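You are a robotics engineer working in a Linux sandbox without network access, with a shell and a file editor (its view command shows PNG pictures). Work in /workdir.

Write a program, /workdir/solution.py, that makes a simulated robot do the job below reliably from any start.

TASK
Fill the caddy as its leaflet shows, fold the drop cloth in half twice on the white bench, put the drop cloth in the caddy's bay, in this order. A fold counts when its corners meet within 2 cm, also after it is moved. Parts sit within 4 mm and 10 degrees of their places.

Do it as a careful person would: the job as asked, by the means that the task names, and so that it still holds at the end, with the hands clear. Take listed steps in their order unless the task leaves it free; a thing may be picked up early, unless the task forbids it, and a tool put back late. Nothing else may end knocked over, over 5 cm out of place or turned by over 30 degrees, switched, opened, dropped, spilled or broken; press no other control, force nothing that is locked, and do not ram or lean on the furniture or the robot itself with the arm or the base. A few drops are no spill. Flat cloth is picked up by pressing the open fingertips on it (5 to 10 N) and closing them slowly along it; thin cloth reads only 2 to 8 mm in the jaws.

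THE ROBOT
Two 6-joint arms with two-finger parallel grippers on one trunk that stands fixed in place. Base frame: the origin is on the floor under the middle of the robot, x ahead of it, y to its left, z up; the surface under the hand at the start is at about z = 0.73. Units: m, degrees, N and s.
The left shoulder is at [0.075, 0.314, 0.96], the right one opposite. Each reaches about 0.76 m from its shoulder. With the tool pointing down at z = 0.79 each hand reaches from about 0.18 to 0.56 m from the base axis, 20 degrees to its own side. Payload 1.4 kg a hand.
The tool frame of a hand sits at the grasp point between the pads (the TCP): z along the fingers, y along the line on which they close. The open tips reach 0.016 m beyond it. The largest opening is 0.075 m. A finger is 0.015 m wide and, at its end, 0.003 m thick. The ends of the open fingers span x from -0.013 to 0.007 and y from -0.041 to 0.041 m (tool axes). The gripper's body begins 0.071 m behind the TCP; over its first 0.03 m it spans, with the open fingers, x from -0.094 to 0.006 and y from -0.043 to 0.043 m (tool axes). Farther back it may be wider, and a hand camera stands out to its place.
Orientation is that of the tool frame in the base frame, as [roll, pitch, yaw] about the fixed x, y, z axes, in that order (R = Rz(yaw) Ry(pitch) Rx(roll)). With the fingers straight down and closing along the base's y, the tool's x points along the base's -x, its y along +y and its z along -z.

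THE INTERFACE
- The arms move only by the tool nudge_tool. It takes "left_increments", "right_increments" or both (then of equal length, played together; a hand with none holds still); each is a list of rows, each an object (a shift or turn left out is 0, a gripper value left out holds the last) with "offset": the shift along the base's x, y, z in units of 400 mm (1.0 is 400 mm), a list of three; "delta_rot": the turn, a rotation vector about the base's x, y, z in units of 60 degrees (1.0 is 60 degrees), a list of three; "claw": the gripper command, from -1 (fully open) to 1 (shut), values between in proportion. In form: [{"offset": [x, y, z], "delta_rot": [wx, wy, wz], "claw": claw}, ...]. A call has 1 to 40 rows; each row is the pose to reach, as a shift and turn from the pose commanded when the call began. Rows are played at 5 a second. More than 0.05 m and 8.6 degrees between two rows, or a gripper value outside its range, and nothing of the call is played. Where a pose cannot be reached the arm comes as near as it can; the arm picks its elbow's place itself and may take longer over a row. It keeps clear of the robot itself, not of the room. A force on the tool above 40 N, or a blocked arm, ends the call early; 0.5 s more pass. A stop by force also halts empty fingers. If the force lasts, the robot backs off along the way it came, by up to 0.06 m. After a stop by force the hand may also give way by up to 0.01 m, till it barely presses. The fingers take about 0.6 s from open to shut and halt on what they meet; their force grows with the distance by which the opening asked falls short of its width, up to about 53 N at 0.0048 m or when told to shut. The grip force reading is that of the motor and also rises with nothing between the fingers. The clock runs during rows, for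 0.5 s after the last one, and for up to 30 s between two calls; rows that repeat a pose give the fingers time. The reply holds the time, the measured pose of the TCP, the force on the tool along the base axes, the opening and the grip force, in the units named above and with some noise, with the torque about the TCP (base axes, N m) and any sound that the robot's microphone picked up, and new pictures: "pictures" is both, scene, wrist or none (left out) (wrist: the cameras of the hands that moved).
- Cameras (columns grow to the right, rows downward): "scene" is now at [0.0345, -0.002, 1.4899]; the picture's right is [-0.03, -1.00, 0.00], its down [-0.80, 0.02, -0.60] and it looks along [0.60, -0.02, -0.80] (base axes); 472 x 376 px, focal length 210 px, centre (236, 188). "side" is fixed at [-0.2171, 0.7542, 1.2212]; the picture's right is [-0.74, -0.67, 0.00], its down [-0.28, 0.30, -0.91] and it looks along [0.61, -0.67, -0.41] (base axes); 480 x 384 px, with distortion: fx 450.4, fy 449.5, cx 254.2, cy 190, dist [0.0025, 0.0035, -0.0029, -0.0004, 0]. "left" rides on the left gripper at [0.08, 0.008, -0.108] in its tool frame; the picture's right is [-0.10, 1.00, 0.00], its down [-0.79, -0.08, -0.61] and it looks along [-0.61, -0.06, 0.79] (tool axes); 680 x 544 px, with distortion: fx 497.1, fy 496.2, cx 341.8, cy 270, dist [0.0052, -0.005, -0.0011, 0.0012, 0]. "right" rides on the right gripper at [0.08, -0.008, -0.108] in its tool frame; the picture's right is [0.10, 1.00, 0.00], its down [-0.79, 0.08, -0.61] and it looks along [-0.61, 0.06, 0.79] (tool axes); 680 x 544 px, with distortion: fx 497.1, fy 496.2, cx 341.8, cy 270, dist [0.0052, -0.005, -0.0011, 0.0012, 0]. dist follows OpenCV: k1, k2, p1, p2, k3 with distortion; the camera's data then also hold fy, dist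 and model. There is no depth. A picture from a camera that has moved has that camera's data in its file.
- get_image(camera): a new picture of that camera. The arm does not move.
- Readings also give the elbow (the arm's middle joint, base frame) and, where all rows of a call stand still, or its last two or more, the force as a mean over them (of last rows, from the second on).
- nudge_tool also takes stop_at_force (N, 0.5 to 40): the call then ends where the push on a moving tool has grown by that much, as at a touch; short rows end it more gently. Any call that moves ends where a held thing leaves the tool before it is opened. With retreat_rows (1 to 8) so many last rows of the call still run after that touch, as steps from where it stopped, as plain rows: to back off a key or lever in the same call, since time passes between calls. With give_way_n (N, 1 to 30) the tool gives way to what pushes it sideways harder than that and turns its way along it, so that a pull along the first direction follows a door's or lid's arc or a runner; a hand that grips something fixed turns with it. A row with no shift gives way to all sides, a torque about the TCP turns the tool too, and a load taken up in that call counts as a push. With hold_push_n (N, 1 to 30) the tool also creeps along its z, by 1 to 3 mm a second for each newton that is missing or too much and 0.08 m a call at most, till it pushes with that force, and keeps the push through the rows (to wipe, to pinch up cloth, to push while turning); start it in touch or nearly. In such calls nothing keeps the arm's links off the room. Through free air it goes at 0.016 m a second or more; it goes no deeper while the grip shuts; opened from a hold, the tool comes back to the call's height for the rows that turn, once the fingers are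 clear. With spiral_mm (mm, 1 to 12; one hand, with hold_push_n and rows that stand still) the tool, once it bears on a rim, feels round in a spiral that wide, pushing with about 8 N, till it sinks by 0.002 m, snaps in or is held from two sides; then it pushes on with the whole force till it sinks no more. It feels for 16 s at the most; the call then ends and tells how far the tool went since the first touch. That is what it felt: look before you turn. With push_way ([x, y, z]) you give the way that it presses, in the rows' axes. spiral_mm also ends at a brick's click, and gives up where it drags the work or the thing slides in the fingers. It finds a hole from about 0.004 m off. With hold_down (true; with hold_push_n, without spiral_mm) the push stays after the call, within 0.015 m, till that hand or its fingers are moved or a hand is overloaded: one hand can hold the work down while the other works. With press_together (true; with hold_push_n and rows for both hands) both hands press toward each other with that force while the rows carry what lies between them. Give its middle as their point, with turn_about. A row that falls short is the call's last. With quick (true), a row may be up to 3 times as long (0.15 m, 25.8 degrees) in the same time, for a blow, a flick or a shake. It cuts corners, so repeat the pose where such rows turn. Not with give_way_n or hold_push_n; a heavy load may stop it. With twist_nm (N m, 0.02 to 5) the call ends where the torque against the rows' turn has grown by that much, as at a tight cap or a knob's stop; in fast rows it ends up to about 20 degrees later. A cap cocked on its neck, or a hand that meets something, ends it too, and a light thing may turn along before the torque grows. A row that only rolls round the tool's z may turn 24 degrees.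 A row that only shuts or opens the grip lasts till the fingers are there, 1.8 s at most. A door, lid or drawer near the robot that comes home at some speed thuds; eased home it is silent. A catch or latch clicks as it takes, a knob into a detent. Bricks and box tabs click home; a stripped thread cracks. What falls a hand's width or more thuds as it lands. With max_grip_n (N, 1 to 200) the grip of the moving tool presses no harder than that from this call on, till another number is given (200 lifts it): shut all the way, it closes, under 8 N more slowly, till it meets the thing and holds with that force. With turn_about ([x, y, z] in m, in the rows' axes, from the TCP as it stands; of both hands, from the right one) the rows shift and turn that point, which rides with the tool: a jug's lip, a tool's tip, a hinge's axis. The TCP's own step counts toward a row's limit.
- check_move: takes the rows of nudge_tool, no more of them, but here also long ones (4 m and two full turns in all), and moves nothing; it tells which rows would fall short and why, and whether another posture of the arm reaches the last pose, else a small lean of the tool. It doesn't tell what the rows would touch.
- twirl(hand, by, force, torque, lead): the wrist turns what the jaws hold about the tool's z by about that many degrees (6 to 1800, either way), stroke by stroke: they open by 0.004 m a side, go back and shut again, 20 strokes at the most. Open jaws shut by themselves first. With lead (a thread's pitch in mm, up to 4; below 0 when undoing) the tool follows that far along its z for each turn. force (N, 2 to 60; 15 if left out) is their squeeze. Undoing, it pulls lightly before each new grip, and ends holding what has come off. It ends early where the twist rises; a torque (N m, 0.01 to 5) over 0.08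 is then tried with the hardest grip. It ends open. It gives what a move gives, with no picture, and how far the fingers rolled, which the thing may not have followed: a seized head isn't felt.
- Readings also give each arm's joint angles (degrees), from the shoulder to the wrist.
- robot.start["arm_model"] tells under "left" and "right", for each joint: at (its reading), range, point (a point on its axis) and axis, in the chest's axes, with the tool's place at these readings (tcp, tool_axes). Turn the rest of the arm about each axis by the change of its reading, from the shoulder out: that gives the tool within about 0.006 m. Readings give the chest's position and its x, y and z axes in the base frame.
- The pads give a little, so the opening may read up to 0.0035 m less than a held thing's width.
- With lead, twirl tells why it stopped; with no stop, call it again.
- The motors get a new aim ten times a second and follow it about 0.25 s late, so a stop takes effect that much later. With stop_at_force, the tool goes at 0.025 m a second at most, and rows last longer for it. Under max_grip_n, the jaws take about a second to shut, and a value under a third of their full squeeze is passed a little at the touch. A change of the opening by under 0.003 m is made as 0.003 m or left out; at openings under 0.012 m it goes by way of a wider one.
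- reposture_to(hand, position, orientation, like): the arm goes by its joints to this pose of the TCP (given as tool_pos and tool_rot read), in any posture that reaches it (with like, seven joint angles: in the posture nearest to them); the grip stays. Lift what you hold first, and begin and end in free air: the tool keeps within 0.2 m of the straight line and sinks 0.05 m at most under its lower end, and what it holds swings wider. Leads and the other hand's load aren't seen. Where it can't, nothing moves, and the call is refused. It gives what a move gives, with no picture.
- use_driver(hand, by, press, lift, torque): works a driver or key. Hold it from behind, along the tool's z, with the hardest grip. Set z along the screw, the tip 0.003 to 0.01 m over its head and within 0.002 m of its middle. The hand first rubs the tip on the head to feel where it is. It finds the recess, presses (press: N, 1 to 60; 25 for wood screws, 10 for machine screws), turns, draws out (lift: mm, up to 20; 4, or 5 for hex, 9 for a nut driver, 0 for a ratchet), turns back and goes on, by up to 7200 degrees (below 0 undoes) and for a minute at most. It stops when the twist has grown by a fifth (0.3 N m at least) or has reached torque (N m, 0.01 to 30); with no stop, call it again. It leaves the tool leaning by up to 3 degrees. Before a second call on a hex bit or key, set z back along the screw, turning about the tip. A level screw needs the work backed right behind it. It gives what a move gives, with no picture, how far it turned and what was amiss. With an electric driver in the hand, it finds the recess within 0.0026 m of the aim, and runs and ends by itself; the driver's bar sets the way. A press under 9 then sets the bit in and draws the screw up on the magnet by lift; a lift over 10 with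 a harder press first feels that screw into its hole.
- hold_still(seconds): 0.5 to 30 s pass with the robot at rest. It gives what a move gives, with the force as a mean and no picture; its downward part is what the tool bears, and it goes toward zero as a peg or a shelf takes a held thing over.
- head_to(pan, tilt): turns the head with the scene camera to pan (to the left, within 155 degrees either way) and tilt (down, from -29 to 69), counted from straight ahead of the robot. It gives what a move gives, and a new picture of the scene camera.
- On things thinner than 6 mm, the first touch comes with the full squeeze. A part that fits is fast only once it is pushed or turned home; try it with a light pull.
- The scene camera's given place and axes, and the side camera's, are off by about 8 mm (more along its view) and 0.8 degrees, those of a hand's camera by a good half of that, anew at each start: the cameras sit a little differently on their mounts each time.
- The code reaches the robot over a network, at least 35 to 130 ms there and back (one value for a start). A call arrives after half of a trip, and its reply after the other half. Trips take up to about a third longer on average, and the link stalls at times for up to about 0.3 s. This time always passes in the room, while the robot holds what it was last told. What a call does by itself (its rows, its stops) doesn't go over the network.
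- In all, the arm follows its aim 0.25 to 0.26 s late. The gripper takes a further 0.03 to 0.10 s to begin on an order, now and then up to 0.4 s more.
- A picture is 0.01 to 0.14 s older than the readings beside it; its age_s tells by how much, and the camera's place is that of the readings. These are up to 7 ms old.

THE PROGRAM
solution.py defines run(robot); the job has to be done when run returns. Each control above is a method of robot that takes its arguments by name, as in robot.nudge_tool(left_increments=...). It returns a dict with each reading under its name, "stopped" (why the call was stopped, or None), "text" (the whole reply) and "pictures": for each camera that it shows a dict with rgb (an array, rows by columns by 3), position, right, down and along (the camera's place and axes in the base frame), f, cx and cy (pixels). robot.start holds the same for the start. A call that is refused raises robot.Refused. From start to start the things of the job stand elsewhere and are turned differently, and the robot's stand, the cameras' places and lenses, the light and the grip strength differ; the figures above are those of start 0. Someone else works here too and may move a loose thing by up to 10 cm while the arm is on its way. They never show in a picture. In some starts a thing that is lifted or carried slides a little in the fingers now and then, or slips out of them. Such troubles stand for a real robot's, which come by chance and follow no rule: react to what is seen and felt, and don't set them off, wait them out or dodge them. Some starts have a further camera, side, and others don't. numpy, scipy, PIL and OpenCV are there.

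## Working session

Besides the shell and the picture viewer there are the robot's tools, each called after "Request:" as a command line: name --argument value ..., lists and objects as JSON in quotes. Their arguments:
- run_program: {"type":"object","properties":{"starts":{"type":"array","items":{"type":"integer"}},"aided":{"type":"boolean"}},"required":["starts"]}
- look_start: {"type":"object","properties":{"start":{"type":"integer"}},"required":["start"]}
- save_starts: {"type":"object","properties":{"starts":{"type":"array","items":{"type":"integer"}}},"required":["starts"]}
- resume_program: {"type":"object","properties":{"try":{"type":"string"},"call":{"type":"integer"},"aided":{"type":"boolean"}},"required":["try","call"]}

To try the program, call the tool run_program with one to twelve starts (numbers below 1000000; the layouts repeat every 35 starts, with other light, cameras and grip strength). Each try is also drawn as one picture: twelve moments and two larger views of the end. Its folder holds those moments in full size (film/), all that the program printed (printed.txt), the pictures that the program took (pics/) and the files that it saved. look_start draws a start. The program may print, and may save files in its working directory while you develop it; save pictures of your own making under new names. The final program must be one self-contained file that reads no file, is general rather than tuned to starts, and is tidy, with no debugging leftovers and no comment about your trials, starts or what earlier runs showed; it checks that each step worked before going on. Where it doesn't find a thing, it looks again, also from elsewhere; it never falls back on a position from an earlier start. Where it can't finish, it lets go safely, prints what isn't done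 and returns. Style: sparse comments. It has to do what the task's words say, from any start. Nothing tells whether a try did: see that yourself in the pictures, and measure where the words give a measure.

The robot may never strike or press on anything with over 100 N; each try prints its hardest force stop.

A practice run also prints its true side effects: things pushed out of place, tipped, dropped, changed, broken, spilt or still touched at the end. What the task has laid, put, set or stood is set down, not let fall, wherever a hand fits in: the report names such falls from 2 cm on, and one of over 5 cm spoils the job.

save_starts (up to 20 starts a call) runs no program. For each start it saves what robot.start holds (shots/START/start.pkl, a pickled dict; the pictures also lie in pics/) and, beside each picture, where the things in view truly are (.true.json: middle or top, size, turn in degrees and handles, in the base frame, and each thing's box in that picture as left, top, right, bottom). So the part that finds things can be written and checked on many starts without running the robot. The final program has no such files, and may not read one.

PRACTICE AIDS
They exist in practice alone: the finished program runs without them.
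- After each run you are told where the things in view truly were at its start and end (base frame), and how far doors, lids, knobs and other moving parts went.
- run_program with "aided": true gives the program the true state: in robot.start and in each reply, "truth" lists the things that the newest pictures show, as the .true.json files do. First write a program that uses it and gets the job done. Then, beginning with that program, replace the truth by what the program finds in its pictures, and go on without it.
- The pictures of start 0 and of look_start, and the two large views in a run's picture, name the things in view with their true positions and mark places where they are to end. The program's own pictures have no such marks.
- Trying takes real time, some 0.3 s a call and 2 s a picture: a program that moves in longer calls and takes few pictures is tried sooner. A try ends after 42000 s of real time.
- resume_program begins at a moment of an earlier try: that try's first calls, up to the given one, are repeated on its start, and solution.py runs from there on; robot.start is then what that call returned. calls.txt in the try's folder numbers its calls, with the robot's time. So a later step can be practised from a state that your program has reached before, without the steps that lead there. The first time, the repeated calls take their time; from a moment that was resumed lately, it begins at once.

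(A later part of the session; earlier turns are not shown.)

```bash
cd /workdir && cat src/a_base.py src/e_world.py src/f_hands.py
```

```text
"""Fill the paint caddy, fold the drop cloth twice and lay it in the caddy's bay."""
from contextlib import contextmanager, suppress
from copy import copy
from functools import cache, reduce
from itertools import chain
from typing import NamedTuple

import cv2
import numpy as np
from numpy import cos, pi, radians, sin
from numpy.linalg import norm
from scipy import ndimage
from scipy.optimize import least_squares
from scipy.spatial.transform import Rotation

BENCH = 0.73
EAST, NORTH, UP = np.eye(3)
OPEN = 0.075


class Trouble(Exception):
    """A step could not be done."""


class Blocked(Trouble):
    """The arm did not get where it was sent."""


class Dropped(Exception):
    """What the hand held is gone."""


# ---------------------------------------------------------------- geometry

def turn(vector):
    return Rotation.from_rotvec(vector).as_matrix()


def turn_of(matrix):
    return Rotation.from_matrix(matrix).as_rotvec()


def about(axis, angle):
    angle = np.asarray(angle)[..., None, None]
    cross = np.cross(np.eye(3), axis)
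    return np.eye(3) + sin(angle) * cross + (1 - cos(angle)) * (cross @ cross)


def unit(v):
    return v / np.maximum(norm(v, axis=-1, keepdims=True), 1e-12)


def level(angle):
    """Horizontal unit vectors."""
    return np.stack([cos(angle), sin(angle), np.zeros_like(angle)], -1)


def bearing(v):
    return np.arctan2(v[..., 1], v[..., 0])


def wrap(angle):
    return (angle + pi) % (2 * pi) - pi


def at_height(point, z):
    return np.array([point[0], point[1], z])


def frame_along(axis, side):
    x = unit(np.cross(side, axis))
    return np.c_[x, np.cross(axis, x), axis]


def hand_frame(heading, pitch):
    """Fingers down, then leaning forward by pitch towards heading."""
    return about(UP, heading) @ about(NORTH, pi - pitch)


# -------------------------------------------------------------- kinematics

SHOULDER, UPPER_ARM, FOREARM, WRIST = np.array([[0.02, 0, 0.96], [0, 0, 0.264], [0.245, 0, 0.06], [0.074, 0, 0]])
TOOL_OFFSET = np.array([0.044, 0, 0.1663])
TOOL_AT_ZERO = about(NORTH, pi / 2)
STIFFNESS = np.array([80, 80, 80, 10, 10, 10])
JOINT_LOW = radians([-140, -88, -72, -88, -88, -118])
JOINT_HIGH = radians([140, 118, 85, 88, 88, 118])


def forward(base, q):
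    """TCP, tool axes, and a point and an axis for each joint; for one or many postures."""
    q = np.moveaxis(q, -1, 0)
    swing = about(UP, q[0])
    upper, fore, wrist = (swing @ about(NORTH, angle) for angle in np.cumsum(q[1:4], 0))
    R = wrist @ about(UP, q[4]) @ about(EAST, q[5]) @ TOOL_AT_ZERO
    zero = np.zeros_like(R[..., 0])
    points = base + np.cumsum([zero, swing @ SHOULDER, upper @ UPPER_ARM, fore @ FOREARM, wrist @ WRIST, zero], 0)
    axes = np.array([swing[..., 2], swing[..., 1], swing[..., 1], swing[..., 1], wrist[..., 2], R[..., 2]])
    return points[5] + R @ TOOL_OFFSET, R, points, axes


def inverse(base, p, R):
    """Joint angles for one or many tool poses; the elbow bends past its limit where the arm is too short."""
    centre = p - R @ TOOL_OFFSET - base
    swing = bearing(centre)
    M = about(UP, -swing) @ R @ TOOL_AT_ZERO.T
    dip = np.arctan2(-M[..., 2, 0], M[..., 0, 0])
    r = np.hypot(centre[..., 0], centre[..., 1]) - SHOULDER[0] - WRIST[0] * cos(dip)
    z = centre[..., 2] - SHOULDER[2] + WRIST[0] * sin(dip)
    upper, fore = norm(UPPER_ARM), norm(FOREARM)
    stretch = (r * r + z * z - upper ** 2 - fore ** 2) / (2 * upper * fore)
    bend = np.arccos(np.clip(stretch, -1, 1)) - np.sqrt(np.maximum(stretch - 1, 0))
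    lift = np.arctan2(r, z) - np.arctan2(fore * sin(bend), upper + fore * cos(bend))
    elbow = bend - np.arctan2(FOREARM[0], FOREARM[2])
    return np.stack([swing, lift, elbow, dip - lift - elbow, np.arcsin(np.clip(M[..., 1, 0], -1, 1)),
                     np.arctan2(-M[..., 1, 2], M[..., 1, 1])], -1)


def margins(q):
    return np.minimum(q - JOINT_LOW, JOINT_HIGH - q)


# ----------------------------------------------------------- room to move

DEPTH = 0.018
WRIST_SPHERES = slice(10, 13)


class Part:
    """A paint pot (named by its colour) or a brush (numbered), maybe sunk in a hole."""

    def __init__(self, name, foot, axis=UP, sunk=0):
        self.name, self.foot, self.axis = name, np.array(foot, float), np.array(axis, float)
        self.is_pot, self.sunk = name in PAINTS, sunk
        self.radius, self.length = (0.015, 0.044) if self.is_pot else (0.007, 0.098)

    def __str__(self):
        return f'the {self.name} pot' if self.is_pot else f'brush {self.name + 1}'

    @property
    def upright(self):
        return self.axis[2] > 0.8

    @property
    def middle(self):
        return self.along(self.length / 2)

    def along(self, distance):
        return self.foot + np.multiply.outer(distance, self.axis)

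    def moved(self, p, R):
        return Part(self.name, R @ self.foot + p, R @ self.axis, self.sunk)

    def seen_from(self, p, R):
        return Part(self.name, (self.foot - p) @ R, self.axis @ R, self.sunk)

    def reversed(self):
        return Part(self.name, self.along(self.length), -self.axis)

    def levelled(self):
        """Exactly standing or lying, if it nearly is."""
        axis = unit(self.axis * ([0, 0, 1] if abs(self.axis[2]) > 0.99 else [1, 1, 0] if abs(self.axis[2]) < 0.1 else 1))
        return Part(self.name, self.middle - axis * self.length / 2, axis, self.sunk)

    def distance(self, points):
        return cylinder_distance(points - self.middle, self.axis, self.radius, self.length)

    def spheres(self):
        centres = self.along(np.linspace(self.radius, self.length - self.radius, int(self.length / self.radius)))
        return np.c_[centres, np.full(len(centres), 1.1 * self.radius)]


def outside(*excesses):
    return np.sqrt(sum(np.maximum(e, 0) ** 2 for e in excesses)) + np.minimum(reduce(np.maximum, excesses), 0)


def box_distance(points, low, high):
    return outside(*(np.maximum(a - x, x - b) for x, a, b in zip(np.moveaxis(points, -1, 0), low, high)))


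def cylinder_distance(offsets, axis, radius, length):
    axial = offsets @ axis
    radial = np.sqrt(np.abs(np.einsum('...i,...i', offsets, offsets) - axial ** 2))
    return outside(radial - radius, np.abs(axial) - length / 2)


@cache
def hand_spheres(width):
    """The hand as spheres (x, y, z, radius) in the tool frame."""
    spheres = [(80, 0, -108, 24), (45, 0, -125, 14), (-44, 0, -120, 34), (-44, 0, -165, 42)]
    spheres += [(x, y, -86, 17) for x in (-79, -55, -31, -8) for y in (-42, -14, 14, 42)]
    for z, front, thick in ((15, -5, 3), (8, -10, 4.5), (0, -17, 5.5), (-8, -24, 7), (-17, -32, 9), (-28, -42, 14),
                            (-40, -53, 19), (-52, -66, 24), (-64, -82, 24)):
        pad = [(x, 0) for x in np.linspace(front, 6.5, 2 + int(-front / 11))]
        back = [(6.5, thick), (front / 2, 0.7 * thick), (front, 0.3 * thick)]
        spheres += [(x, side * (500 * width + y), z, 0.5) for x, y in pad + back for side in (1, -1)]
    return np.array(spheres) / 1000


def placed(spheres, p, R):
    return spheres[:, :3] @ R.mT + p[..., None, :]


class World:
    """What is known about the bench."""

    def __init__(self, caddy, board, sheet, arms=()):
        self.arms = arms
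        self.caddy, self.board, self.sheet = self.landmarks = caddy, board, sheet
        self.parts = {i: self.brush_at_home(i) for i in range(3)}
        self.done = set()

    def brush_at_home(self, i):
        return Part(i, self.board.world([0.052 * (i - 1), 0.105, Board.TOP]), sunk=DEPTH)

    def seat(self, name):
        """The part as it is to sit in the caddy."""
        return Part(name, self.caddy.world([*Caddy.HOLES[name][:2], Caddy.FLOOR]), sunk=DEPTH)

    def regions(self, points):
        """Which points lie over the bench, the cloth, the board and the caddy."""
        sheet, board, caddy = (mark.local(points)[..., :2] for mark in (self.sheet, self.board, self.caddy))
        bench = (np.abs(points[..., 0] - self.sheet.place[0]) < 0.27) & (np.abs(points[..., 1] + 0.1) < 0.7)
        return bench, *((np.abs(at) < half).all(-1) for at, half in ((sheet, Sheet.HALF), (board, (0.075, 0.145)), (caddy, (0.105, 0.188))))

    def floor(self, points):
        bench, sheet, board, caddy = self.regions(points)
        block = caddy & (self.caddy.local(points)[..., 1] < -0.078)
        return BENCH + np.select([block, caddy, board, sheet, bench], [Caddy.TOP, Caddy.FLOOR, Board.TOP, 0.001, 0], np.nan)

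    def albedo(self, points):
        """The colour of the ground as a multiple of the bench's."""
        bench, sheet, board, caddy = (region[..., None] for region in self.regions(points))
        bench = bench & (points[..., 1:2] < self.board.place[1] + 0.15)
        return np.select([caddy, board, sheet, bench], np.array(
            [(0.8, 0.69, 0.53), (0.77, 0.63, 0.44), (1.22, 1.19, 1.11), (1, 1, 1)]), np.nan)

    def distance(self, points, skip=()):
        """From points to the nearest thing other than the bench top; exact up to some centimetres."""
        def near(centre, radius):
            return box_distance(centre, low, high) < radius + 0.07

        flat = points.reshape(-1, 3).T.copy()
        low, high = flat.min(1, initial=9), flat.max(1, initial=-9)
        sheet = self.sheet.local(points)
        gaps = [np.maximum(0.82 * (Sheet.HALF[0] + 0.02 + 0.7 * sheet[..., 2] - sheet[..., 0]), np.abs(sheet[..., 1] + 0.03) - 0.27)]
        if near(self.caddy.frame[0], 0.215):
            at = self.caddy.local(points)
            gaps += [np.maximum(box_distance(at, (-0.105, -0.078, -1), (0.105, 0.188, Caddy.RIM)),
                                -box_distance(at, (-0.1, -0.073, Caddy.FLOOR), (0.1, 0.183, 1))),
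                     box_distance(at, (-0.105, -0.188, -1), (0.105, -0.078, Caddy.TOP))]
        if near(self.board.frame[0], 0.165):
            at = self.board.local(points)
            gaps += [box_distance(at, (-0.075, -0.145, -1), (0.075, 0.145, Board.TOP)),
                     box_distance(at, (-0.067, 0.09, -1), (0.067, 0.12, 0.03))]
        gaps += [part.distance(points) for name, part in self.parts.items() if name not in skip and near(part.middle, 0.03)]
        return reduce(np.minimum, gaps)

    def clearance(self, spheres, p, R, skip=()):
        points = placed(spheres, p, R)
        return (np.minimum(self.distance(points, skip), points[..., 2] - BENCH + 0.004) - spheres[:, 3]).min(-1)


def arm_spheres(posture, width):
    """Centres and radii of spheres that cover an arm, for one or many postures."""
    p, R, (_, shoulder, elbow, knuckle, wrist, _), axes = posture
    knob = elbow + 0.06 * unit(np.cross(knuckle - elbow, axes[2]))
    links = [(a + t * (b - a), r) for a, b, r in ((shoulder, elbow, 0.04), (knob, knuckle, 0.035)) for t in (0.2, 0.4, 0.6, 0.8)]
    links += [(elbow, 0.075), (knob, 0.048), (knuckle, 0.045), (wrist, 0.04), (wrist + 0.06 * axes[4], 0.038)]
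    hand = hand_spheres(width)
    hand = hand[(hand[:, 3] > 0.01) | (np.arange(len(hand)) % 7 == 0)]
    centres = np.concatenate([np.stack([centre for centre, _ in links], -2), placed(hand, p, R)], -2)
    return centres, np.r_[[r for _, r in links], hand[:, 3]]


def arms_gap(postures, width):
    """Room between the arms: the lesser of the true one and the one that the robot reckons with."""
    gaps = []
    for true in (0, 1):
        (a, ra), (b, rb) = (arm_spheres(arm.chain(q) if true else forward(arm.base, q), width) for arm, q in postures.items())
        squares = (a * a).sum(-1)[..., None] + (b * b).sum(-1)[..., None, :] - 2 * a @ b.mT
        gaps.append((np.sqrt(np.abs(squares)) - ra[:, None] - rb).min((-1, -2)))
    return np.minimum(*gaps)


def trunk_clearance(arm, spheres, p, R):
    """Distance to the robot's own trunk: the lesser of the true one and the one that the robot reckons with."""
    points = np.array([placed(spheres, p, R) + 0.004 * EAST, placed(spheres, *forward(arm.base, arm.joints(p, R))[:2])])
    plate = box_distance(points, (-1, -0.405, 0.79), (0.167, 0.405, 0.86))
    shoulder = cylinder_distance(points - arm.base - 1.05 * UP, UP, 0.09, 0.4)
    return (np.minimum(plate, shoulder) - spheres[:, 3]).min((0, -1)) - arm.shyness


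class Worker(Body):
    """Moves about the bench and looks at it."""

    def __init__(self, robot):
        super().__init__(robot)
        self.world = None

    def picture(self, arm):
        """What the arm's camera shows now."""
        pictures = self.reply.get('pictures') or {}
        if arm.name not in pictures:
            pictures = self.robot.get_image(camera=arm.name)['pictures']
        return View(pictures[arm.name], arm).hide_gripper()

    def parking(self, arm):
        out = radians(72) * arm.side
        return at_height(arm.base + 0.33 * level(out), 0.98), hand_frame(out, 0.1)

    def route(self, arm, pose, load=None, start=None):
        """The lowest joint path to the pose that keeps clear of everything."""
        spheres = hand_spheres(max(arm.opening, arm.width))
        spheres = spheres if load is None else np.vstack([spheres, load.spheres()])
        skip = () if load is None else (load.name,)
        start = arm.q if start is None else start
        ends = arm.pose(start), pose
        best = -1, None
        for z in np.arange(min(ends[0][0][2], pose[0][2]), 1.02, 0.025):
            over = [arm.raised(p, R, z) for p, R in ends]
            try:
                rise = arm.line(over[:1], start)
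                across = arm.arc(over[1], rise[-1])
                path = np.vstack([rise, across, arm.line([pose], across[-1])])
            except Trouble:
                continue
            p, R = arm.pose(path)
            wanted = np.minimum(0.02, 0.25 * np.minimum(norm(p - p[0], axis=1), norm(p - p[-1], axis=1)))
            margins = self.world.clearance(spheres, p, R, skip) - wanted, 4 * (trunk_clearance(arm, spheres, p, R) - 0.4 * wanted)
            margin = min(m.min() - min(0, m[0], m[-1]) for m in margins)
            best = max(best, (margin, path), key=lambda option: option[0])
            if margin >= -0.001:
                break
        if best[0] < -0.015:
            raise Trouble(f'no free way for the {arm.name} hand')
        return best[1]

    def detour(self, arm, pose, other):
        """A joint path to the pose that also keeps clear of the other arm."""
        best = -1, None
        for back in (0, 0.09, 0.18, 0.24):
            via = pose[0] + back * (0.3 * UP - level(bearing(pose[0] - arm.base))), pose[1]
            if trunk_clearance(arm, hand_spheres(OPEN), *via) < 0.012:
                via = pose[0] + back * (0.3 * UP + arm.side * NORTH), pose[1]
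            with suppress(Trouble):
                path = self.route(arm, via)
                path = np.vstack([path, arm.line([pose], path[-1])])
                best = max(best, (arms_gap({arm: path, other: other.q}, 0.05).min(), path), key=lambda option: option[0])
            if best[0] > 0.018:
                break
        log('   GAPS sidle %.3f back %.2f' % (best[0], back))  #D
        if best[0] < 0.005:
            raise Trouble(f'the {other.name} arm is in the way')
        return best[1]

    def travel(self, goals, load=None, speed=1.0, stay=False, **options):
        """An idle arm makes way, unless it holds something or is to stay."""
        paths = {arm: self.route(arm, pose, load) for arm, pose in goals.items()}
        for idle in set(self.arms) - set(goals):
            if stay or idle.opening == 0:
                paths = {arm: self.detour(arm, pose, idle) for arm, pose in goals.items()}
            elif arms_gap({**paths, idle: idle.q}, OPEN).min() < 0.06:
                self.move({idle: self.route(idle, self.parking(idle))})
        self.move(paths, speed, **options)
        for arm, (p, _) in goals.items():
            if norm(arm.pose()[0] - p) > 0.03:
                raise Blocked(f'the {arm.name} hand was stopped on its way')

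    def park(self, *arms):
        away = {arm: self.parking(arm) for arm in arms if norm(arm.pose()[0] - self.parking(arm)[0]) > 0.05}
        if away:
            self.travel(away)

    def viewpoint(self, arm, target, distance, swing, pitch, lowest=0.9, row=130):
        """The usable pose nearest to one that shows target in that row, swing degrees off the arm's direction."""
        swings, pitches, distances = (a.ravel() for a in np.meshgrid(
            np.arange(-60, 61, 15), np.arange(-25, 46, 10), np.arange(-0.09, 0.16, 0.03)))
        R = hand_frame(bearing(target - arm.base) + radians(swing + swings), radians(pitches))
        ray = R @ arm.eye[1] @ unit(np.array([0, (row - 270) / 497, 1]))
        p = target - ray * (distance + distances)[:, None] - R @ arm.eye[0]
        cost = np.abs(swings) / 30 + np.abs(pitches - pitch) / 20 + np.abs(distances) / 0.05
        cost += 100 * ((arm.slack(p, R) < 0.08) | (p[:, 2] < lowest) | (trunk_clearance(arm, hand_spheres(OPEN), p, R) < 0.02))
        cost += 100 * (self.world.clearance(hand_spheres(OPEN), p, R) < 0.03) + 100 * (np.abs(bearing(p - arm.base)) > 1.6)
        best = cost.argmin()
        return (p[best], R[best]) if cost[best] < 100 else None

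    def overview(self):
        """Rough places of caddy, board and cloth from the head camera."""
        self.move({arm: arm.arc(self.parking(arm)) for arm in self.arms}, openings={arm: OPEN for arm in self.arms})
        for pan, tilt in ((0, 56), (-12, 50), (12, 62)):
            view = View(self.call('head_to', pan=pan, tilt=tilt)['pictures']['scene'])
            found = [find_landmark(Caddy([0.47, -0.35, 0]), view, radians(np.arange(0, 360, 6))),
                     find_landmark(Board([0.42, 0.28, 0]), view, radians(np.arange(-180, 0, 6))),
                     find_landmark(Sheet([0.45, 0.05, 0]), view, radians(np.arange(-24, 25, 4)))]
            if min(share for _, share in found) > 0.35:
                return World(*(mark for mark, _ in found), self.arms)
        raise Trouble('caddy, board and cloth were not all found')

    def look_down(self):
        """Pictures of the landmarks from high up and from many sides, with the postures."""
        world = self.world
        holes, board, sheet = world.caddy.world([0, -0.12, 0.02]), world.board.frame[0], world.sheet
        wishes = {self.left: [(board + [-0.06, 0, 0], 0.42, 0, -15), (board + [-0.14, 0.02, 0], 0.36, 10, -25),
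                              (board + [0.03, 0.03, 0], 0.36, 50, -5), (board + [0.17, 0.02, 0], 0.36, 0, -15),
                              (board + [0.13, 0, 0], 0.32, -50, 5), (board + [0.1, -0.03, 0], 0.3, 30, 25),
                              (sheet.world([0.08, 0.05, 0]), 0.34, 0, 25), (sheet.world([-0.13, 0.12, 0]), 0.33, -30, 5)],
                  self.right: [(holes, 0.36, 0, -5), (holes, 0.26, -45, 5), (holes, 0.22, 0, 35), (holes, 0.24, 45, 15),
                               (sheet.world([-0.1, -0.08, 0]), 0.33, 20, 5), (sheet.world([0.1, -0.08, 0]), 0.32, -20, 25),
                               (holes, 0.2, 15, -15), (world.caddy.frame[0], 0.36, -15, 15)]}
        shots = {arm: [] for arm in self.arms}
        for pair in zip(*wishes.values()):
            goals = {arm: self.viewpoint(arm, *wish) or self.parking(arm) for arm, wish in zip(wishes, pair)}
            if goals[self.left][0][1] - goals[self.right][0][1] < 0.25:
                goals[self.right] = self.parking(self.right)
            self.move({arm: arm.arc(pose) for arm, pose in goals.items()}, rest=1, pictures='wrist')
            for arm in goals:
                shots[arm].append((self.reply['pictures'][arm.name], arm.q))
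        return shots

    def look_across(self):
        """Low pictures from where each arm reaches over to the other's side."""
        world, views = self.world, []
        for arm, mark in ((self.right, world.board), (self.left, world.caddy)):
            for x, y, pitch, swing in ((0.3, 0.02, 0.4, 0.4), (0.35, 0.08, 0.6, 0)):
                p = np.array([x, 0.5 * world.sheet.place[1] - 0.02 - y * arm.side, 0.875])
                heading = bearing(p - arm.base)
                heading += np.clip(wrap(bearing(mark.frame[0] - p) - heading), -swing, swing)
                with suppress(Trouble):
                    self.travel({arm: (p, hand_frame(heading, pitch))}, rest=1, pictures='wrist')
                    views.append(self.picture(arm))
        return views

    def refine(self, sightings, views):
        """Adjust all to these sightings, and then to ever closer ones in the views."""
        world = self.world
        for scale in (20, 6, 2):
            adjust(sightings, self.arms, world.landmarks, scale)
        for reach in (5, 3, 2):
            sightings = [s for view in views for s in sight(view, world.landmarks, reach)]
            adjust(sightings, self.arms, world.landmarks, reach / 4)
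        world.parts = {i: world.brush_at_home(i) for i in range(3)}
        return sightings

    def survey(self):
        """Calibrate both arms on the landmarks. Gives the left hand's pictures from above."""
        world, views, sightings = self.world, [], []
        for (arm, shots), mark in zip(self.look_down().items(), (world.board, world.caddy)):
            if not calibrate_eye(arm, [picture for picture, _ in shots]):
                raise Trouble(f'the {arm.name} camera does not show its fingers')
            own = [View(picture, arm, q).hide_gripper() for picture, q in shots]
            if calibrate_arm(arm, own, mark) < 150:
                raise Trouble(f'the {arm.name} camera does not show its landmark')
            sheet = sweep(world.sheet, own, 0.04, 0.004, radians(np.arange(-4, 5)), 4)[0][1]
            sightings += [s for view in own for s in sight(view, [mark])]
            sightings += [(view, world.sheet, *rest) for view in own for _, _, *rest in sight(view, [sheet], 5)]
            views += own
        sightings = self.refine(sightings, views)
        low = [view for view in self.look_across() if lock_on(view, world.landmarks, 35)]
        log('low views', len(low))  #D
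        self.refine(sightings + [s for view in low for s in sight(view, world.landmarks)], views + low)
        return [view for view in views if view.arm is self.left]
```

```bash
cd /workdir && cat src/i_fill.py && cat dev/report.py && cat dev/rec.py
```

```text
# --------------------------------------------------------- filling the caddy

SURE = 0.16
LIFT = np.eye(6)[1]
PROBES = np.array([(0, 0), (0, 0), (0, 0), (-1, 0), (1, 0), (0, 1), (0, -1)]) * 0.0013


class Filler(Worker):
    """Brings pots and brushes to the caddy."""

    def glance(self, arm):
        return Tints(self.picture(arm), self.world)

    def recheck(self, part, pictures):
        """The part near where it should be, with what stands before it masked."""
        others = [other for other in self.world.parts.values() if other.name != part.name]
        return find_near(part, [picture.without(
            other for other in others if norm((other.middle - picture.view.p)[:2]) < norm((part.middle - picture.view.p)[:2]))
            for picture in pictures])

    def notice(self, name, pictures, centre, reach, least=SURE):
        """Look for the part round centre and remember where it is. Gives how sure that is."""
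        if not pictures:
            return 0
        parts = self.world.parts
        found = [self.recheck(parts[name], pictures)] if name in parts else []
        if not found or found[0].score < 1.5 * SURE:
            found += [part for part in find_part(name, pictures, self.world, centre, reach) if not found or part.score > 1.3 * found[0].score]
        others = [other for other in parts.values() if other.name != name]
        found = [part for part in found if all(other.distance(part.middle) > 0.01 * (not other.is_pot) for other in others)]
        best = max(found, key=lambda part: part.score, default=None)
        log('   notice', name, best and f'{best.middle} {best.axis.round(2)} {best.score:.2f} {best.rival:.2f}')  #D
        if best is None or best.score < least:
            return 0
        parts[name] = best.levelled()
        return best.score

    def look_at(self, spot, distance, pitch, arm=None, swing=0):
        """Pictures of a spot on the bench: one, or none if the arm finds no place for it."""
        arm = arm or (self.left if spot[1] > 0 else self.right)
        pose = self.viewpoint(arm, spot, distance, swing, pitch, lowest=0.85)
        with suppress(Trouble):
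            if pose:
                self.travel({arm: pose}, openings={arm: OPEN}, rest=1, pictures='wrist')
                return [self.glance(arm)]
        return []

    def search(self, name):
        """Look for a part from above, first where it was last seen and then all over the bench."""
        world = self.world
        x = world.sheet.place[0]
        last = world.parts[name].middle if name in world.parts else np.array([x - 0.2, world.board.place[1], BENCH])
        spots = [np.array([x + dx, y, BENCH]) for dx in (-0.19, 0, 0.15) for y in (-0.55, -0.35, -0.15, 0.05, 0.25, 0.45)]
        for spot in [last] + sorted(spots, key=lambda spot: norm(spot - last)):
            score = self.notice(name, self.look_at(spot, 0.32, 0), spot, 0.2, SURE / 2)
            if 0 < score < 1.5 * SURE:
                spot = world.parts[name].middle
                score = self.notice(name, self.look_at(spot, 0.2, 15), spot, 0.05)
            if score:
                return
            world.parts.pop(name, None)
        raise Trouble(f'{Part(name, last)} was not found')

    def roomy_opening(self, part, p, R):
        """The widest opening with which the fingers get to and from a grasp."""
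        points = np.linspace(p, stand_off(p, R)[0], 4)
        for gap in (0.011, 0.009, 0.007, 0.005):
            if self.world.clearance(hand_spheres(2 * (part.radius + gap)), points, R, (part.name,)).min() > 0.004:
                break
        return 2 * (part.radius + gap)

    def confirm(self, arm, part):
        """Look at the part and its neighbours from close by. Gives the part, or None if it is somewhere else."""
        world, pictures = self.world, [self.glance(arm)]
        if not self.notice(part.name, pictures, part.middle, 0.12):
            self.search(part.name)
            return None
        for other in list(world.parts.values()):
            if other.name != part.name and other.name not in world.done and other.distance(part.middle) < 0.07:
                other = self.recheck(other, pictures)
                if other.score > 2 * SURE:
                    world.parts[other.name] = other.levelled()
        seen = world.parts[part.name]
        return seen if norm(seen.middle - part.middle) < 0.015 and seen.axis @ part.axis > 0.97 else None

    def take(self, arm, held):
        """Pick the part up. Gives how it lies in the hand, or None if it has to be planned anew."""
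        world, part = self.world, self.world.parts[held.name]
        spin = SPINS[comfort(world, arm, [held], part, 0.006).argmax()]
        p, R = arm.attempt = holding(held, part, spin)
        self.travel({arm: stand_off(p, R)}, openings={arm: self.roomy_opening(part, p, R)}, rest=1, pictures='wrist')
        note(self, 'hover', arm)  #D
        part = self.confirm(arm, part)
        if part is None:
            return None
        p, R = holding(held, part, spin)
        halfway, opening = (p + stand_off(p, R)[0]) / 2, self.roomy_opening(part, p, R)
        if world.clearance(hand_spheres(opening), np.array([p, halfway]), R, (part.name,)).min() < -0.002:
            return None
        arrived = self.move({arm: arm.line([(halfway, R), (p, R)])}, 0.3, {arm: opening})
        if arrived and norm(arm.pose()[0] - p) > 0.003:
            arrived = self.reach({arm: (p, R)}, 0.003, 2, 0.2)
        log('   grasp miss', (1000 * (p - arm.pose()[0]) @ R).round(1), arrived)  #D
        if norm(arm.pose()[0] - p) > 0.005 + 0.003 * arrived:
            self.move({arm: arm.line([stand_off(p, R)])}, 0.3)
            raise Blocked(f'the {arm.name} hand did not get to {part}')
        self.grip({arm: 0}, max_grip_n=28 if part.is_pot else 36)
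        note(self, 'gripped', arm)  #D
        p, R = arm.pose()
        if abs(arm.width - 2 * part.radius + 0.0015) > 0.004:
            self.let_go(arm, part)
            raise Trouble(f'the fingers missed {part}')
        guess = part.seen_from(p, R)
        guess.foot[1] = guess.axis[1] = guess.sunk = 0
        self.move({arm: arm.line([lifted(p, R, part.sunk)])}, 0.25, rest=1, pictures='wrist')
        note(self, 'lifted', arm)  #D
        return self.inspect(arm, guess)[0]

    def inspect(self, arm, held):
        """How the part lies in the hand now, and the picture that shows it."""
        if arm.width < 1.4 * held.radius:
            raise Dropped
        picture = self.glance(arm)
        seen, score = find_held(held, picture)
        log('   held', (1000 * seen.foot).round(1), '%.1f' % np.degrees(pitch_of(seen)), 'moved', (1000 * (seen.foot - held.foot)).round(1), '%.2f' % score)  #D
        return seen if score > 0.12 else held, picture.view

    def let_go(self, arm, part):
        self.ease(arm)
        p, R = arm.pose()
        self.grip({arm: self.roomy_opening(part, p, R)}, 3)
        log('   opening moved', (1000 * (arm.pose()[0] - p)).round(1))  #D
        self.move({arm: arm.line([stand_off(p, R)])}, 0.3, rest=1, pictures='wrist')
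        note(self, 'left', arm)  #D

    def poise(self, arm, held, p, R, height):
        """Go to where the shoulder alone would lower the hand by that height to the pose."""
        lever = norm((p + R @ held.foot - arm.base)[:2]) - SHOULDER[0]
        pose = arm.pose(arm.joints(p, R) - LIFT * height / lever)
        if not self.move({arm: arm.line([pose])}, 0.25, rest=1, pictures='wrist') and norm(arm.pose()[0] - pose[0]) > 0.006:
            raise Blocked(f'the {arm.name} hand was stopped on its way down')

    def set_down(self, arm, held, target, spin):
        """Lower the part by the shoulder until that lags behind, and let go."""
        self.travel({arm: holding(held, target, spin, 0.03)}, held, rest=1, pictures='wrist')
        note(self, 'above', arm)  #D
        held = self.inspect(arm, held)[0]
        p, R = holding(held, target, spin)
        self.poise(arm, held, p, R, 0.015)
        for _ in range(6):
            before = arm.q[1]
            step = np.clip(arm.pose()[0][2] - p[2] - 0.004, 0, 0.008) / -arm.jacobian(target.foot)[2, 1] + 0.016
            self.inch(arm, step * LIFT, free=False)
            log('   down', (1000 * (arm.pose()[0] - p)).round(1), 'short %.2f' % np.degrees(before + step - arm.q[1]), np.degrees(held.moved(*arm.pose()).axis[:2]).round(1))  #D
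            height = arm.pose()[0][2] - p[2]
            if height < -0.015 or before + step - arm.q[1] > 0.008 + 0.008 * (height > 0.008):
                break
        if height > 0.016:
            self.move({arm: arm.line([(p + 0.04 * UP, R)])}, 0.25)
            raise Blocked(f'something is in the way of {held}')
        part = self.world.parts[held.name] = held.moved(*arm.pose()).levelled()
        self.let_go(arm, part)
        self.notice(held.name, [self.glance(arm)], part.middle, 0.1)

    def enter(self, arm, held, seat, spin):
        """Bring the part's foot into its hole: the wrist aims, the shoulder lowers. Gives the grip and seat, or None."""
        bias, misses, aimings = np.zeros(3), 0, 0
        self.poise(arm, held, *holding(held, seat, spin, DEPTH), 0.007)
        while misses < len(PROBES):
            held, view = self.inspect(arm, held)
            part = held.moved(*arm.pose())
            seat = find_seat(part, view, self.world) or seat
            ahead = unit((part.foot - view.p) * [1, 1, 0])
            wanted = seat.along(DEPTH - 0.0007) + PROBES[misses] @ [ahead, np.cross(UP, ahead)]
            J, steps = arm.jacobian(part.foot), np.zeros(6)
            steps[[1, 3, 4]] = np.linalg.solve(J[:, [1, 3, 4]], wanted - part.foot - bias)
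            tilt = norm(np.cross(held.moved(*arm.pose(arm.q + steps)).axis, UP))
            height, lever = -steps[1] * J[2, 1], -J[2, 1]
            errors = np.abs(steps) * norm(J, axis=0) * (1 - LIFT)
            log('   aim h %.1f' % (1000 * height), 'wrist', (1000 * steps * norm(J, axis=0))[3:5].round(1), 'tilt %.1f' % np.degrees(tilt), 'lag', np.degrees(arm.lag[[1, 3, 4]]).round(2).tolist())  #D
            aimings += 1
            if aimings > 9:
                misses, aimings = misses + 1, 0
            elif height < 0.0015:
                self.inch(arm, (height - 0.006) / lever * LIFT, free=False, pictures='wrist')
            elif tilt > 0.045 + 0.005 * aimings:
                self.poise(arm, held, *holding(held, seat, spin, DEPTH), 0.007)
            elif errors.max() > 0.0006 + 0.0001 * aimings or height > 0.014:
                steps[1] = (height > 0.012) * (height - 0.007) / lever
                self.inch(arm, steps * (errors > 0.0005) + steps * LIFT, pictures='wrist')
            else:
                self.inch(arm, (steps[1] + 0.016 + 0.001 / lever) * LIFT, free=False, pictures='wrist')
                view, part = self.picture(arm), held.moved(*arm.pose())
                seat, foot = find_seat(part, view, self.world) or seat, part.foot
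                off = foot + bias - seat.along(DEPTH)
                log('TRY', held.name, misses, aimings, 'r %.2f' % lever, 'aimed', (1000 * steps * norm(J, axis=0))[3:5].round(1), 'at', (1000 * np.array([off @ ahead, off @ np.cross(UP, ahead), off[2]])).round(1), 'IN' if off[2] < -0.0022 else 'OUT', 'lag2 %.2f' % np.degrees(arm.aim[1] - arm.q[1] - arm.lag[1].sum()))  #D
                if off[2] < -0.0022 and self.push_home(arm, held, seat, spin):
                    return held, seat
                if abs(off[2]) < 0.004:
                    bias -= 0.6 * (foot - view.p) * (off[2] + 0.0005) / (foot - view.p)[2]
                misses, aimings = misses + 1, 0
                self.inch(arm, (min(off[2], 0) - 0.006) / lever * LIFT, free=False, pictures='wrist')
        return None

    def push_home(self, arm, held, seat, spin):
        """Lower the part to the bottom of its hole; False if it sticks, and then it is drawn out again."""
        p, R = holding(held, seat, spin)
        for lift, least in ((0.008, 0.014), (-0.003, 0.009), (-0.007, 0.009)):
            self.move({arm: arm.line([(p + lift * UP, R)])}, 0.15, free=False)
            left = held.moved(*arm.pose()).foot[2] - seat.foot[2]
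            log('   push', '%.1f' % (1000 * left), (1000 * (arm.pose()[0] - p)).round(1))  #D
            if left < 0.003:
                break
            if left > least + 0.002:
                self.move({arm: arm.line([(p + (DEPTH + 0.004) * UP, R)])}, 0.2, free=False)
                return False
        return True

    def insert(self, arm, held, spin):
        """Seat the part. Gives how it lies in the hand if that has to be planned anew."""
        world, name = self.world, held.name
        planned = world.seat(name)
        self.travel({arm: holding(held, planned, spin, DEPTH + 0.03)}, held, rest=1, pictures='wrist')
        note(self, 'over', arm)  #D
        seen, view = self.inspect(arm, held)
        seat = find_seat(seen.moved(*arm.pose()), view, world)
        log('   seat', seat and (1000 * (seat.foot - planned.foot)).round(1))  #D
        if seat is None:
            self.refind_caddy()
            raise Trouble(f'the hole for {held} cannot be seen')
        if norm(seat.foot - planned.foot) > 0.02 or seen.axis @ held.axis < 0.98:
            return seen
        result = self.enter(arm, seen, seat, spin)
        if result is None:
            raise Trouble(f'{held} does not go into its hole')
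        world.parts[name] = result[1]
        self.let_go(arm, result[1])
        return None

    def check_seated(self, arm, name):
        """Look at the part in the caddy, from other sides if it is hidden."""
        world = self.world
        others = (picture for swing in (0, 45, -45) for picture in self.look_at(world.seat(name).middle, 0.2, 10, arm, swing))
        for picture in chain([self.glance(arm)], others):
            seat = find_seat(world.seat(name), picture.view, world) or world.seat(name)
            part = self.recheck(seat, [picture])
            log('SEATED', name, (1000 * (part.middle - seat.middle)).round(1), part.axis, '%.2f' % part.score, 't %.0f' % self.reply['time'])  #D
            if part.score > 0.1 and norm(np.cross(part.middle - seat.middle, unit(seat.middle - picture.view.p))) < 0.0035 and part.axis[2] > 0.99:
                world.parts[name] = seat
                world.done.add(name)
                return
            if part.score > 2 * SURE:
                world.parts[name] = part
                return
        self.search(name)

    def refind_caddy(self):
        view = View(self.call('head_to', pan=-35, tilt=55)['pictures']['scene'])
        caddy, share = find_landmark(self.world.caddy, view, radians(np.arange(-42, 43, 6)))
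        if share > 0.3:
            self.world.caddy.place = caddy.place
            self.world.parts.update({name: self.world.seat(name) for name in self.world.done})

    def deliver(self, arm, held, target):
        """Put the held part on the target, or else on the next best place. Gives where it went."""
        world, source = self.world, self.world.parts[held.name]
        for attempt in range(8):
            move = attempt < 4 and move_to(world, arm, [(held, 1)], world.seat(held.name) if target.sunk else target)
            move = move or best_move(world, source, {arm: [(held, 1)]}, range(attempt >= 4, 4))
            if move is None:
                break
            arm.attempt = holding(held, move.target, move.spin)
            with arm.wary():
                held = self.insert(arm, held, move.spin) if move.target.sunk else self.set_down(arm, held, move.target, move.spin)
            if held is None:
                return move.target
        raise Trouble(f'there is no place for {held}')

    def advance(self, name):
        """Bring the part one move nearer to its seat. False if no hand gets at it."""
        world = self.world
        if name not in world.parts:
            self.search(name)
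        move, held = plan_move(world, world.parts[name]), None
        if move is None:
            log('NOPLAN', name)  #D
            return False
        log('MOVE', name, move.arm.name, 'pitch %.0f' % np.degrees(pitch_of(move.held)), 'worth %.3f' % move.worth, move.target.foot, 't %.0f' % self.reply['time'])  #D
        try:
            with move.arm.wary():
                held = self.take(move.arm, move.held)
            if held and self.deliver(move.arm, held, move.target).sunk:
                self.check_seated(move.arm, name)
        except Dropped:
            log('DROPPED', name)  #D
            self.grip({move.arm: OPEN})
            world.parts[name] = Part(name, at_height(move.arm.pose()[0], BENCH))
            self.search(name)
        return True

    def find_pots(self, views):
        pictures = [Tints(view, self.world) for view in views]
        for name in sorted(PAINTS, key='white'.__eq__):
            self.notice(name, pictures, self.world.board.frame[0], 0.28, SURE / 2)

    def fill(self):
        world = self.world
        for name in [name for name in PAINTS if name not in world.parts]:
            with suppress(Trouble):
                self.search(name)
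        for group in (list(PAINTS), [0, 1, 2]):
            for name in group * 3:
                for arm in self.arms:
                    arm.take_heart()
                for _ in range(9):
                    if name in world.done or not self.advance(name):
                        break
            missing = [str(Part(name, UP)) for name in group if name not in world.done]
            if missing:
                raise Trouble(f'not in the caddy: {", ".join(missing)}')
ints = lambda a: str((1000 * np.asarray(a)).round().astype(int).tolist()).replace(' ', '')
tenths = lambda a: str((1000 * np.asarray(a)).round(1).tolist()).replace(' ', '')
def spread(c): return round(1000 * max(norm(p - q) for p in c for q in c))
def true_corners(w, cams=None):
    "corners in the program's frame, or None without aid"
    if not w.robot.truth or isinstance(w.robot, Fake): return None
    for c in cams or (('side',) if 'side' in w.robot.start['pictures'] else ('scene',)):
        w.robot.get_image(camera=c)
    return w.mine(np.array(w.robot.truth['drop cloth']['own_corners']))
def report(w, tag, *a):
    t = '%d t%.0f' % (w.robot.n, w.reply['time'])
    if tag == 'over':
        log('  ', t, 'over', [tenths((present(h)[0] - s) @ np.c_[level(x[0]), level(x[0] + pi / 2), UP]) for h, (s, x) in a[0].items()])
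        if len(a[0]) == 1 and w.robot.truth and not isinstance(w.robot, Fake): w.robot.get_image(camera=next(iter(a[0])).name)
        return
    if tag == 'set':
        h, mark, seen, spot = a
        return log('   >>', t, 'set', h.name[0], 'seen', None if seen is None else tenths(seen - spot), 'read', tenths(mark.local(present(h)[0]) - spot), 'F %.0f w %.1f' % (h.force[2], 1000 * h.width))
    if tag in ('led', 'bench', 'again', 'pinched') and w.robot.truth and not isinstance(w.robot, Fake): w.robot.get_image(camera='left')
    if tag == 'carried' and a[0] not in (3, 11, 12): return
    if tag == 'located' and w.robot.truth and not isinstance(w.robot, Fake): c = w.mine(np.array(w.robot.truth['drop cloth']['own_corners']))
    else: c = true_corners(w)
    widths = 'w ' + tenths([h.width for h in w.arms])
    if tag == 'located': w.mark = a[0]; widths = '%s %s share %.2f' % (type(a[0]).__name__, a[0].place, a[1])
    if c is None: return log('   >>', t, tag, widths)
    if tag == 'located':
        loc = w.mark.local(c); kind = type(w.mark)
        if kind is Sheet: loc -= np.array([[-1, 1, 0], [-1, -1, 0], [1, -1, 0], [1, 1, 0]]) * [*Sheet.HALF, 0]
        if kind is Half: loc -= np.array([[0, 1, 0], [0, -1, 0], [0, -1, 0], [0, 1, 0]]) * [*Sheet.HALF, 0]
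        log('   >>', t, tag, widths, tenths(loc[:, :2]), spread(c) if kind is Quarter else ''); w.before = c
    elif tag in ('pinched', 'led'):
        log('   >>', t, tag, widths, 'moved', ints((c - w.before) @ w.mark.frame[1][:, :2])); w.before = c
    elif tag == 'corners':
        log('   >>', t, tag, a[0], widths, spread(c), ints((c - present(w.right)[0]) @ w.right.pose()[1])); w.robot.get_image(camera='right')
    elif tag == 'bay':
        log('   >>', t, 'BAY', spread(c), ints(w.world.caddy.local(c) - [0, .055, 0]))
    else:
        log('   >>', t, tag, a[0] if a else '', widths, spread(c), ints(c - c.mean(0)), 'z', ints(c[:, 2].min() - BENCH))
def gauge_on(w):
    if not w.robot.truth: return
    oc = np.array(w.first_truth['drop cloth']['own_corners']); true = Sheet([*oc.mean(0)[:2], bearing(oc[3] + oc[2] - oc[0] - oc[1])]); sh = Sheet(w.world.sheet.place)
    w.mine = lambda p: sh.world(true.local(np.array(p)))


# ---- development harness (not part of the final program)
import os, pickle, time, traceback
np.set_printoptions(precision=4, suppress=True, linewidth=170)
START = int(os.getcwd().split('start')[-1]) if 'start' in os.getcwd() else -1
_LOG = None; LIMIT = 1e9
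def log(*a):
    global _LOG
    if _LOG is None: _LOG = open('log.txt', 'w') if START >= 0 else __import__('sys').stdout
    print(*a, file=_LOG, flush=True)
class Recorder:
    def __init__(s, robot):
        s._r = robot; s.start = robot.start; s.Refused = robot.Refused; s.n = 0
        s.f = open('calls.pkl', 'wb'); s._dump('start', {}, robot.start); s.truth = {}; s._truth(robot.start)
    def _truth(s, r):
        t = r.get('truth') or []
        if isinstance(t, dict): t = t.get('things', [])
        if t: s.fresh = t
        for x in t: s.truth[x['name']] = x
    def _dump(s, name, k, r):
        r = dict(r)
        if r.get('pictures'): r['pictures'] = {c: {**p, 'rgb': cv2.imencode('.png', np.asarray(p['rgb']), [cv2.IMWRITE_PNG_COMPRESSION, 1])[1]} for c, p in r['pictures'].items()}
        pickle.dump((name, k, r), s.f); s.f.flush()
    def __getattr__(s, name):
        def call(**k):
            r = getattr(s._r, name)(**k); s.n += 1; s._dump(name, k, r); s._truth(r)
            if r.get('time', 0) > LIMIT: raise TimeoutError
            return r
        return call
def state_of(w):
    return dict(arms=[{k: v for k, v in a.__dict__.items()} for a in w.arms], marks=[m.place for m in (w.world.caddy, w.world.board, w.world.sheet)],
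                parts={k: (p.foot, p.axis) for k, p in w.world.parts.items()}, done=w.world.done)
def dump_state(w, name='state'):
    pickle.dump(state_of(w), open(f'{name}.pkl', 'wb')); log('state', name, 'after call', w.robot.n)
def load_state(cls, robot, path):
    d = pickle.load(open(path, 'rb')); w = cls.__new__(cls); w.robot = robot; w.reply = robot.start; w.sightings = []
    w.left, w.right = w.arms = Arm.__new__(Arm), Arm.__new__(Arm)
    for a, s in zip(w.arms, d['arms']): a.__dict__.update({'tilt': np.array([-.002 * s['side'], .015, 0]), 'attempt': None, 'failures': [], 'shyness': 0, **s})
    w.world = World(*(k(p) for k, p in zip((Caddy, Board, Sheet), d['marks'])), w.arms)
    w.world.parts = {k: Part(k, *v) for k, v in d['parts'].items()}; w.world.done = d['done']
    return w
def corners_now(w, cams=('scene', 'side')):
    for c in cams:
        try: w.robot.get_image(camera=c)
        except Exception: pass
    t = w.robot.truth.get('drop cloth', {}); return np.array(t.get('own_corners', np.zeros((4, 3)))), t.get('top_z'), t.get('lies_open')
def note(w, tag, *arms):
    for a in arms or w.arms:
        p, R = a.pose(); log(w.robot.n, tag, a.name, 'p', p, 'pitch %.1f' % np.degrees(np.arccos(-R[2, 2])), 'F', a.force, 'w %.4f g %.1f' % (a.width, w.reply[a.name + '_grip_force']), 'stop', w.reply['stopped'])
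STIFF = np.array([80, 80, 80, 10, 10, 10.])
def push_aim(a, F):
    p, R, o, ax = forward(a.base, a.q + a.offsets); tau = np.cross(ax, p + R[:, 2] * .014 - o) @ F
    return a.q + a.lag[:, 0] + tau / STIFF + a.lag[:, 1] * np.clip(tau / STIFF / a.lag[:, 1], -1, 1)
def fresh_state(cls, robot):
    w = load_state(cls, robot, f'/workdir/states/s{START}.pkl')
    for a in w.arms:
        a.read(robot.start); a.forget_aim(); a.opening = OPEN; a.lag[:, 1] = radians([0.25, 1.1, 0.8, 0.6, 0.7, 0.7])
    if type(robot).__name__ == 'Fake': robot.arms = {a.name: a for a in w.arms}
    return w
if 'Fake' not in globals(): Fake = int
```

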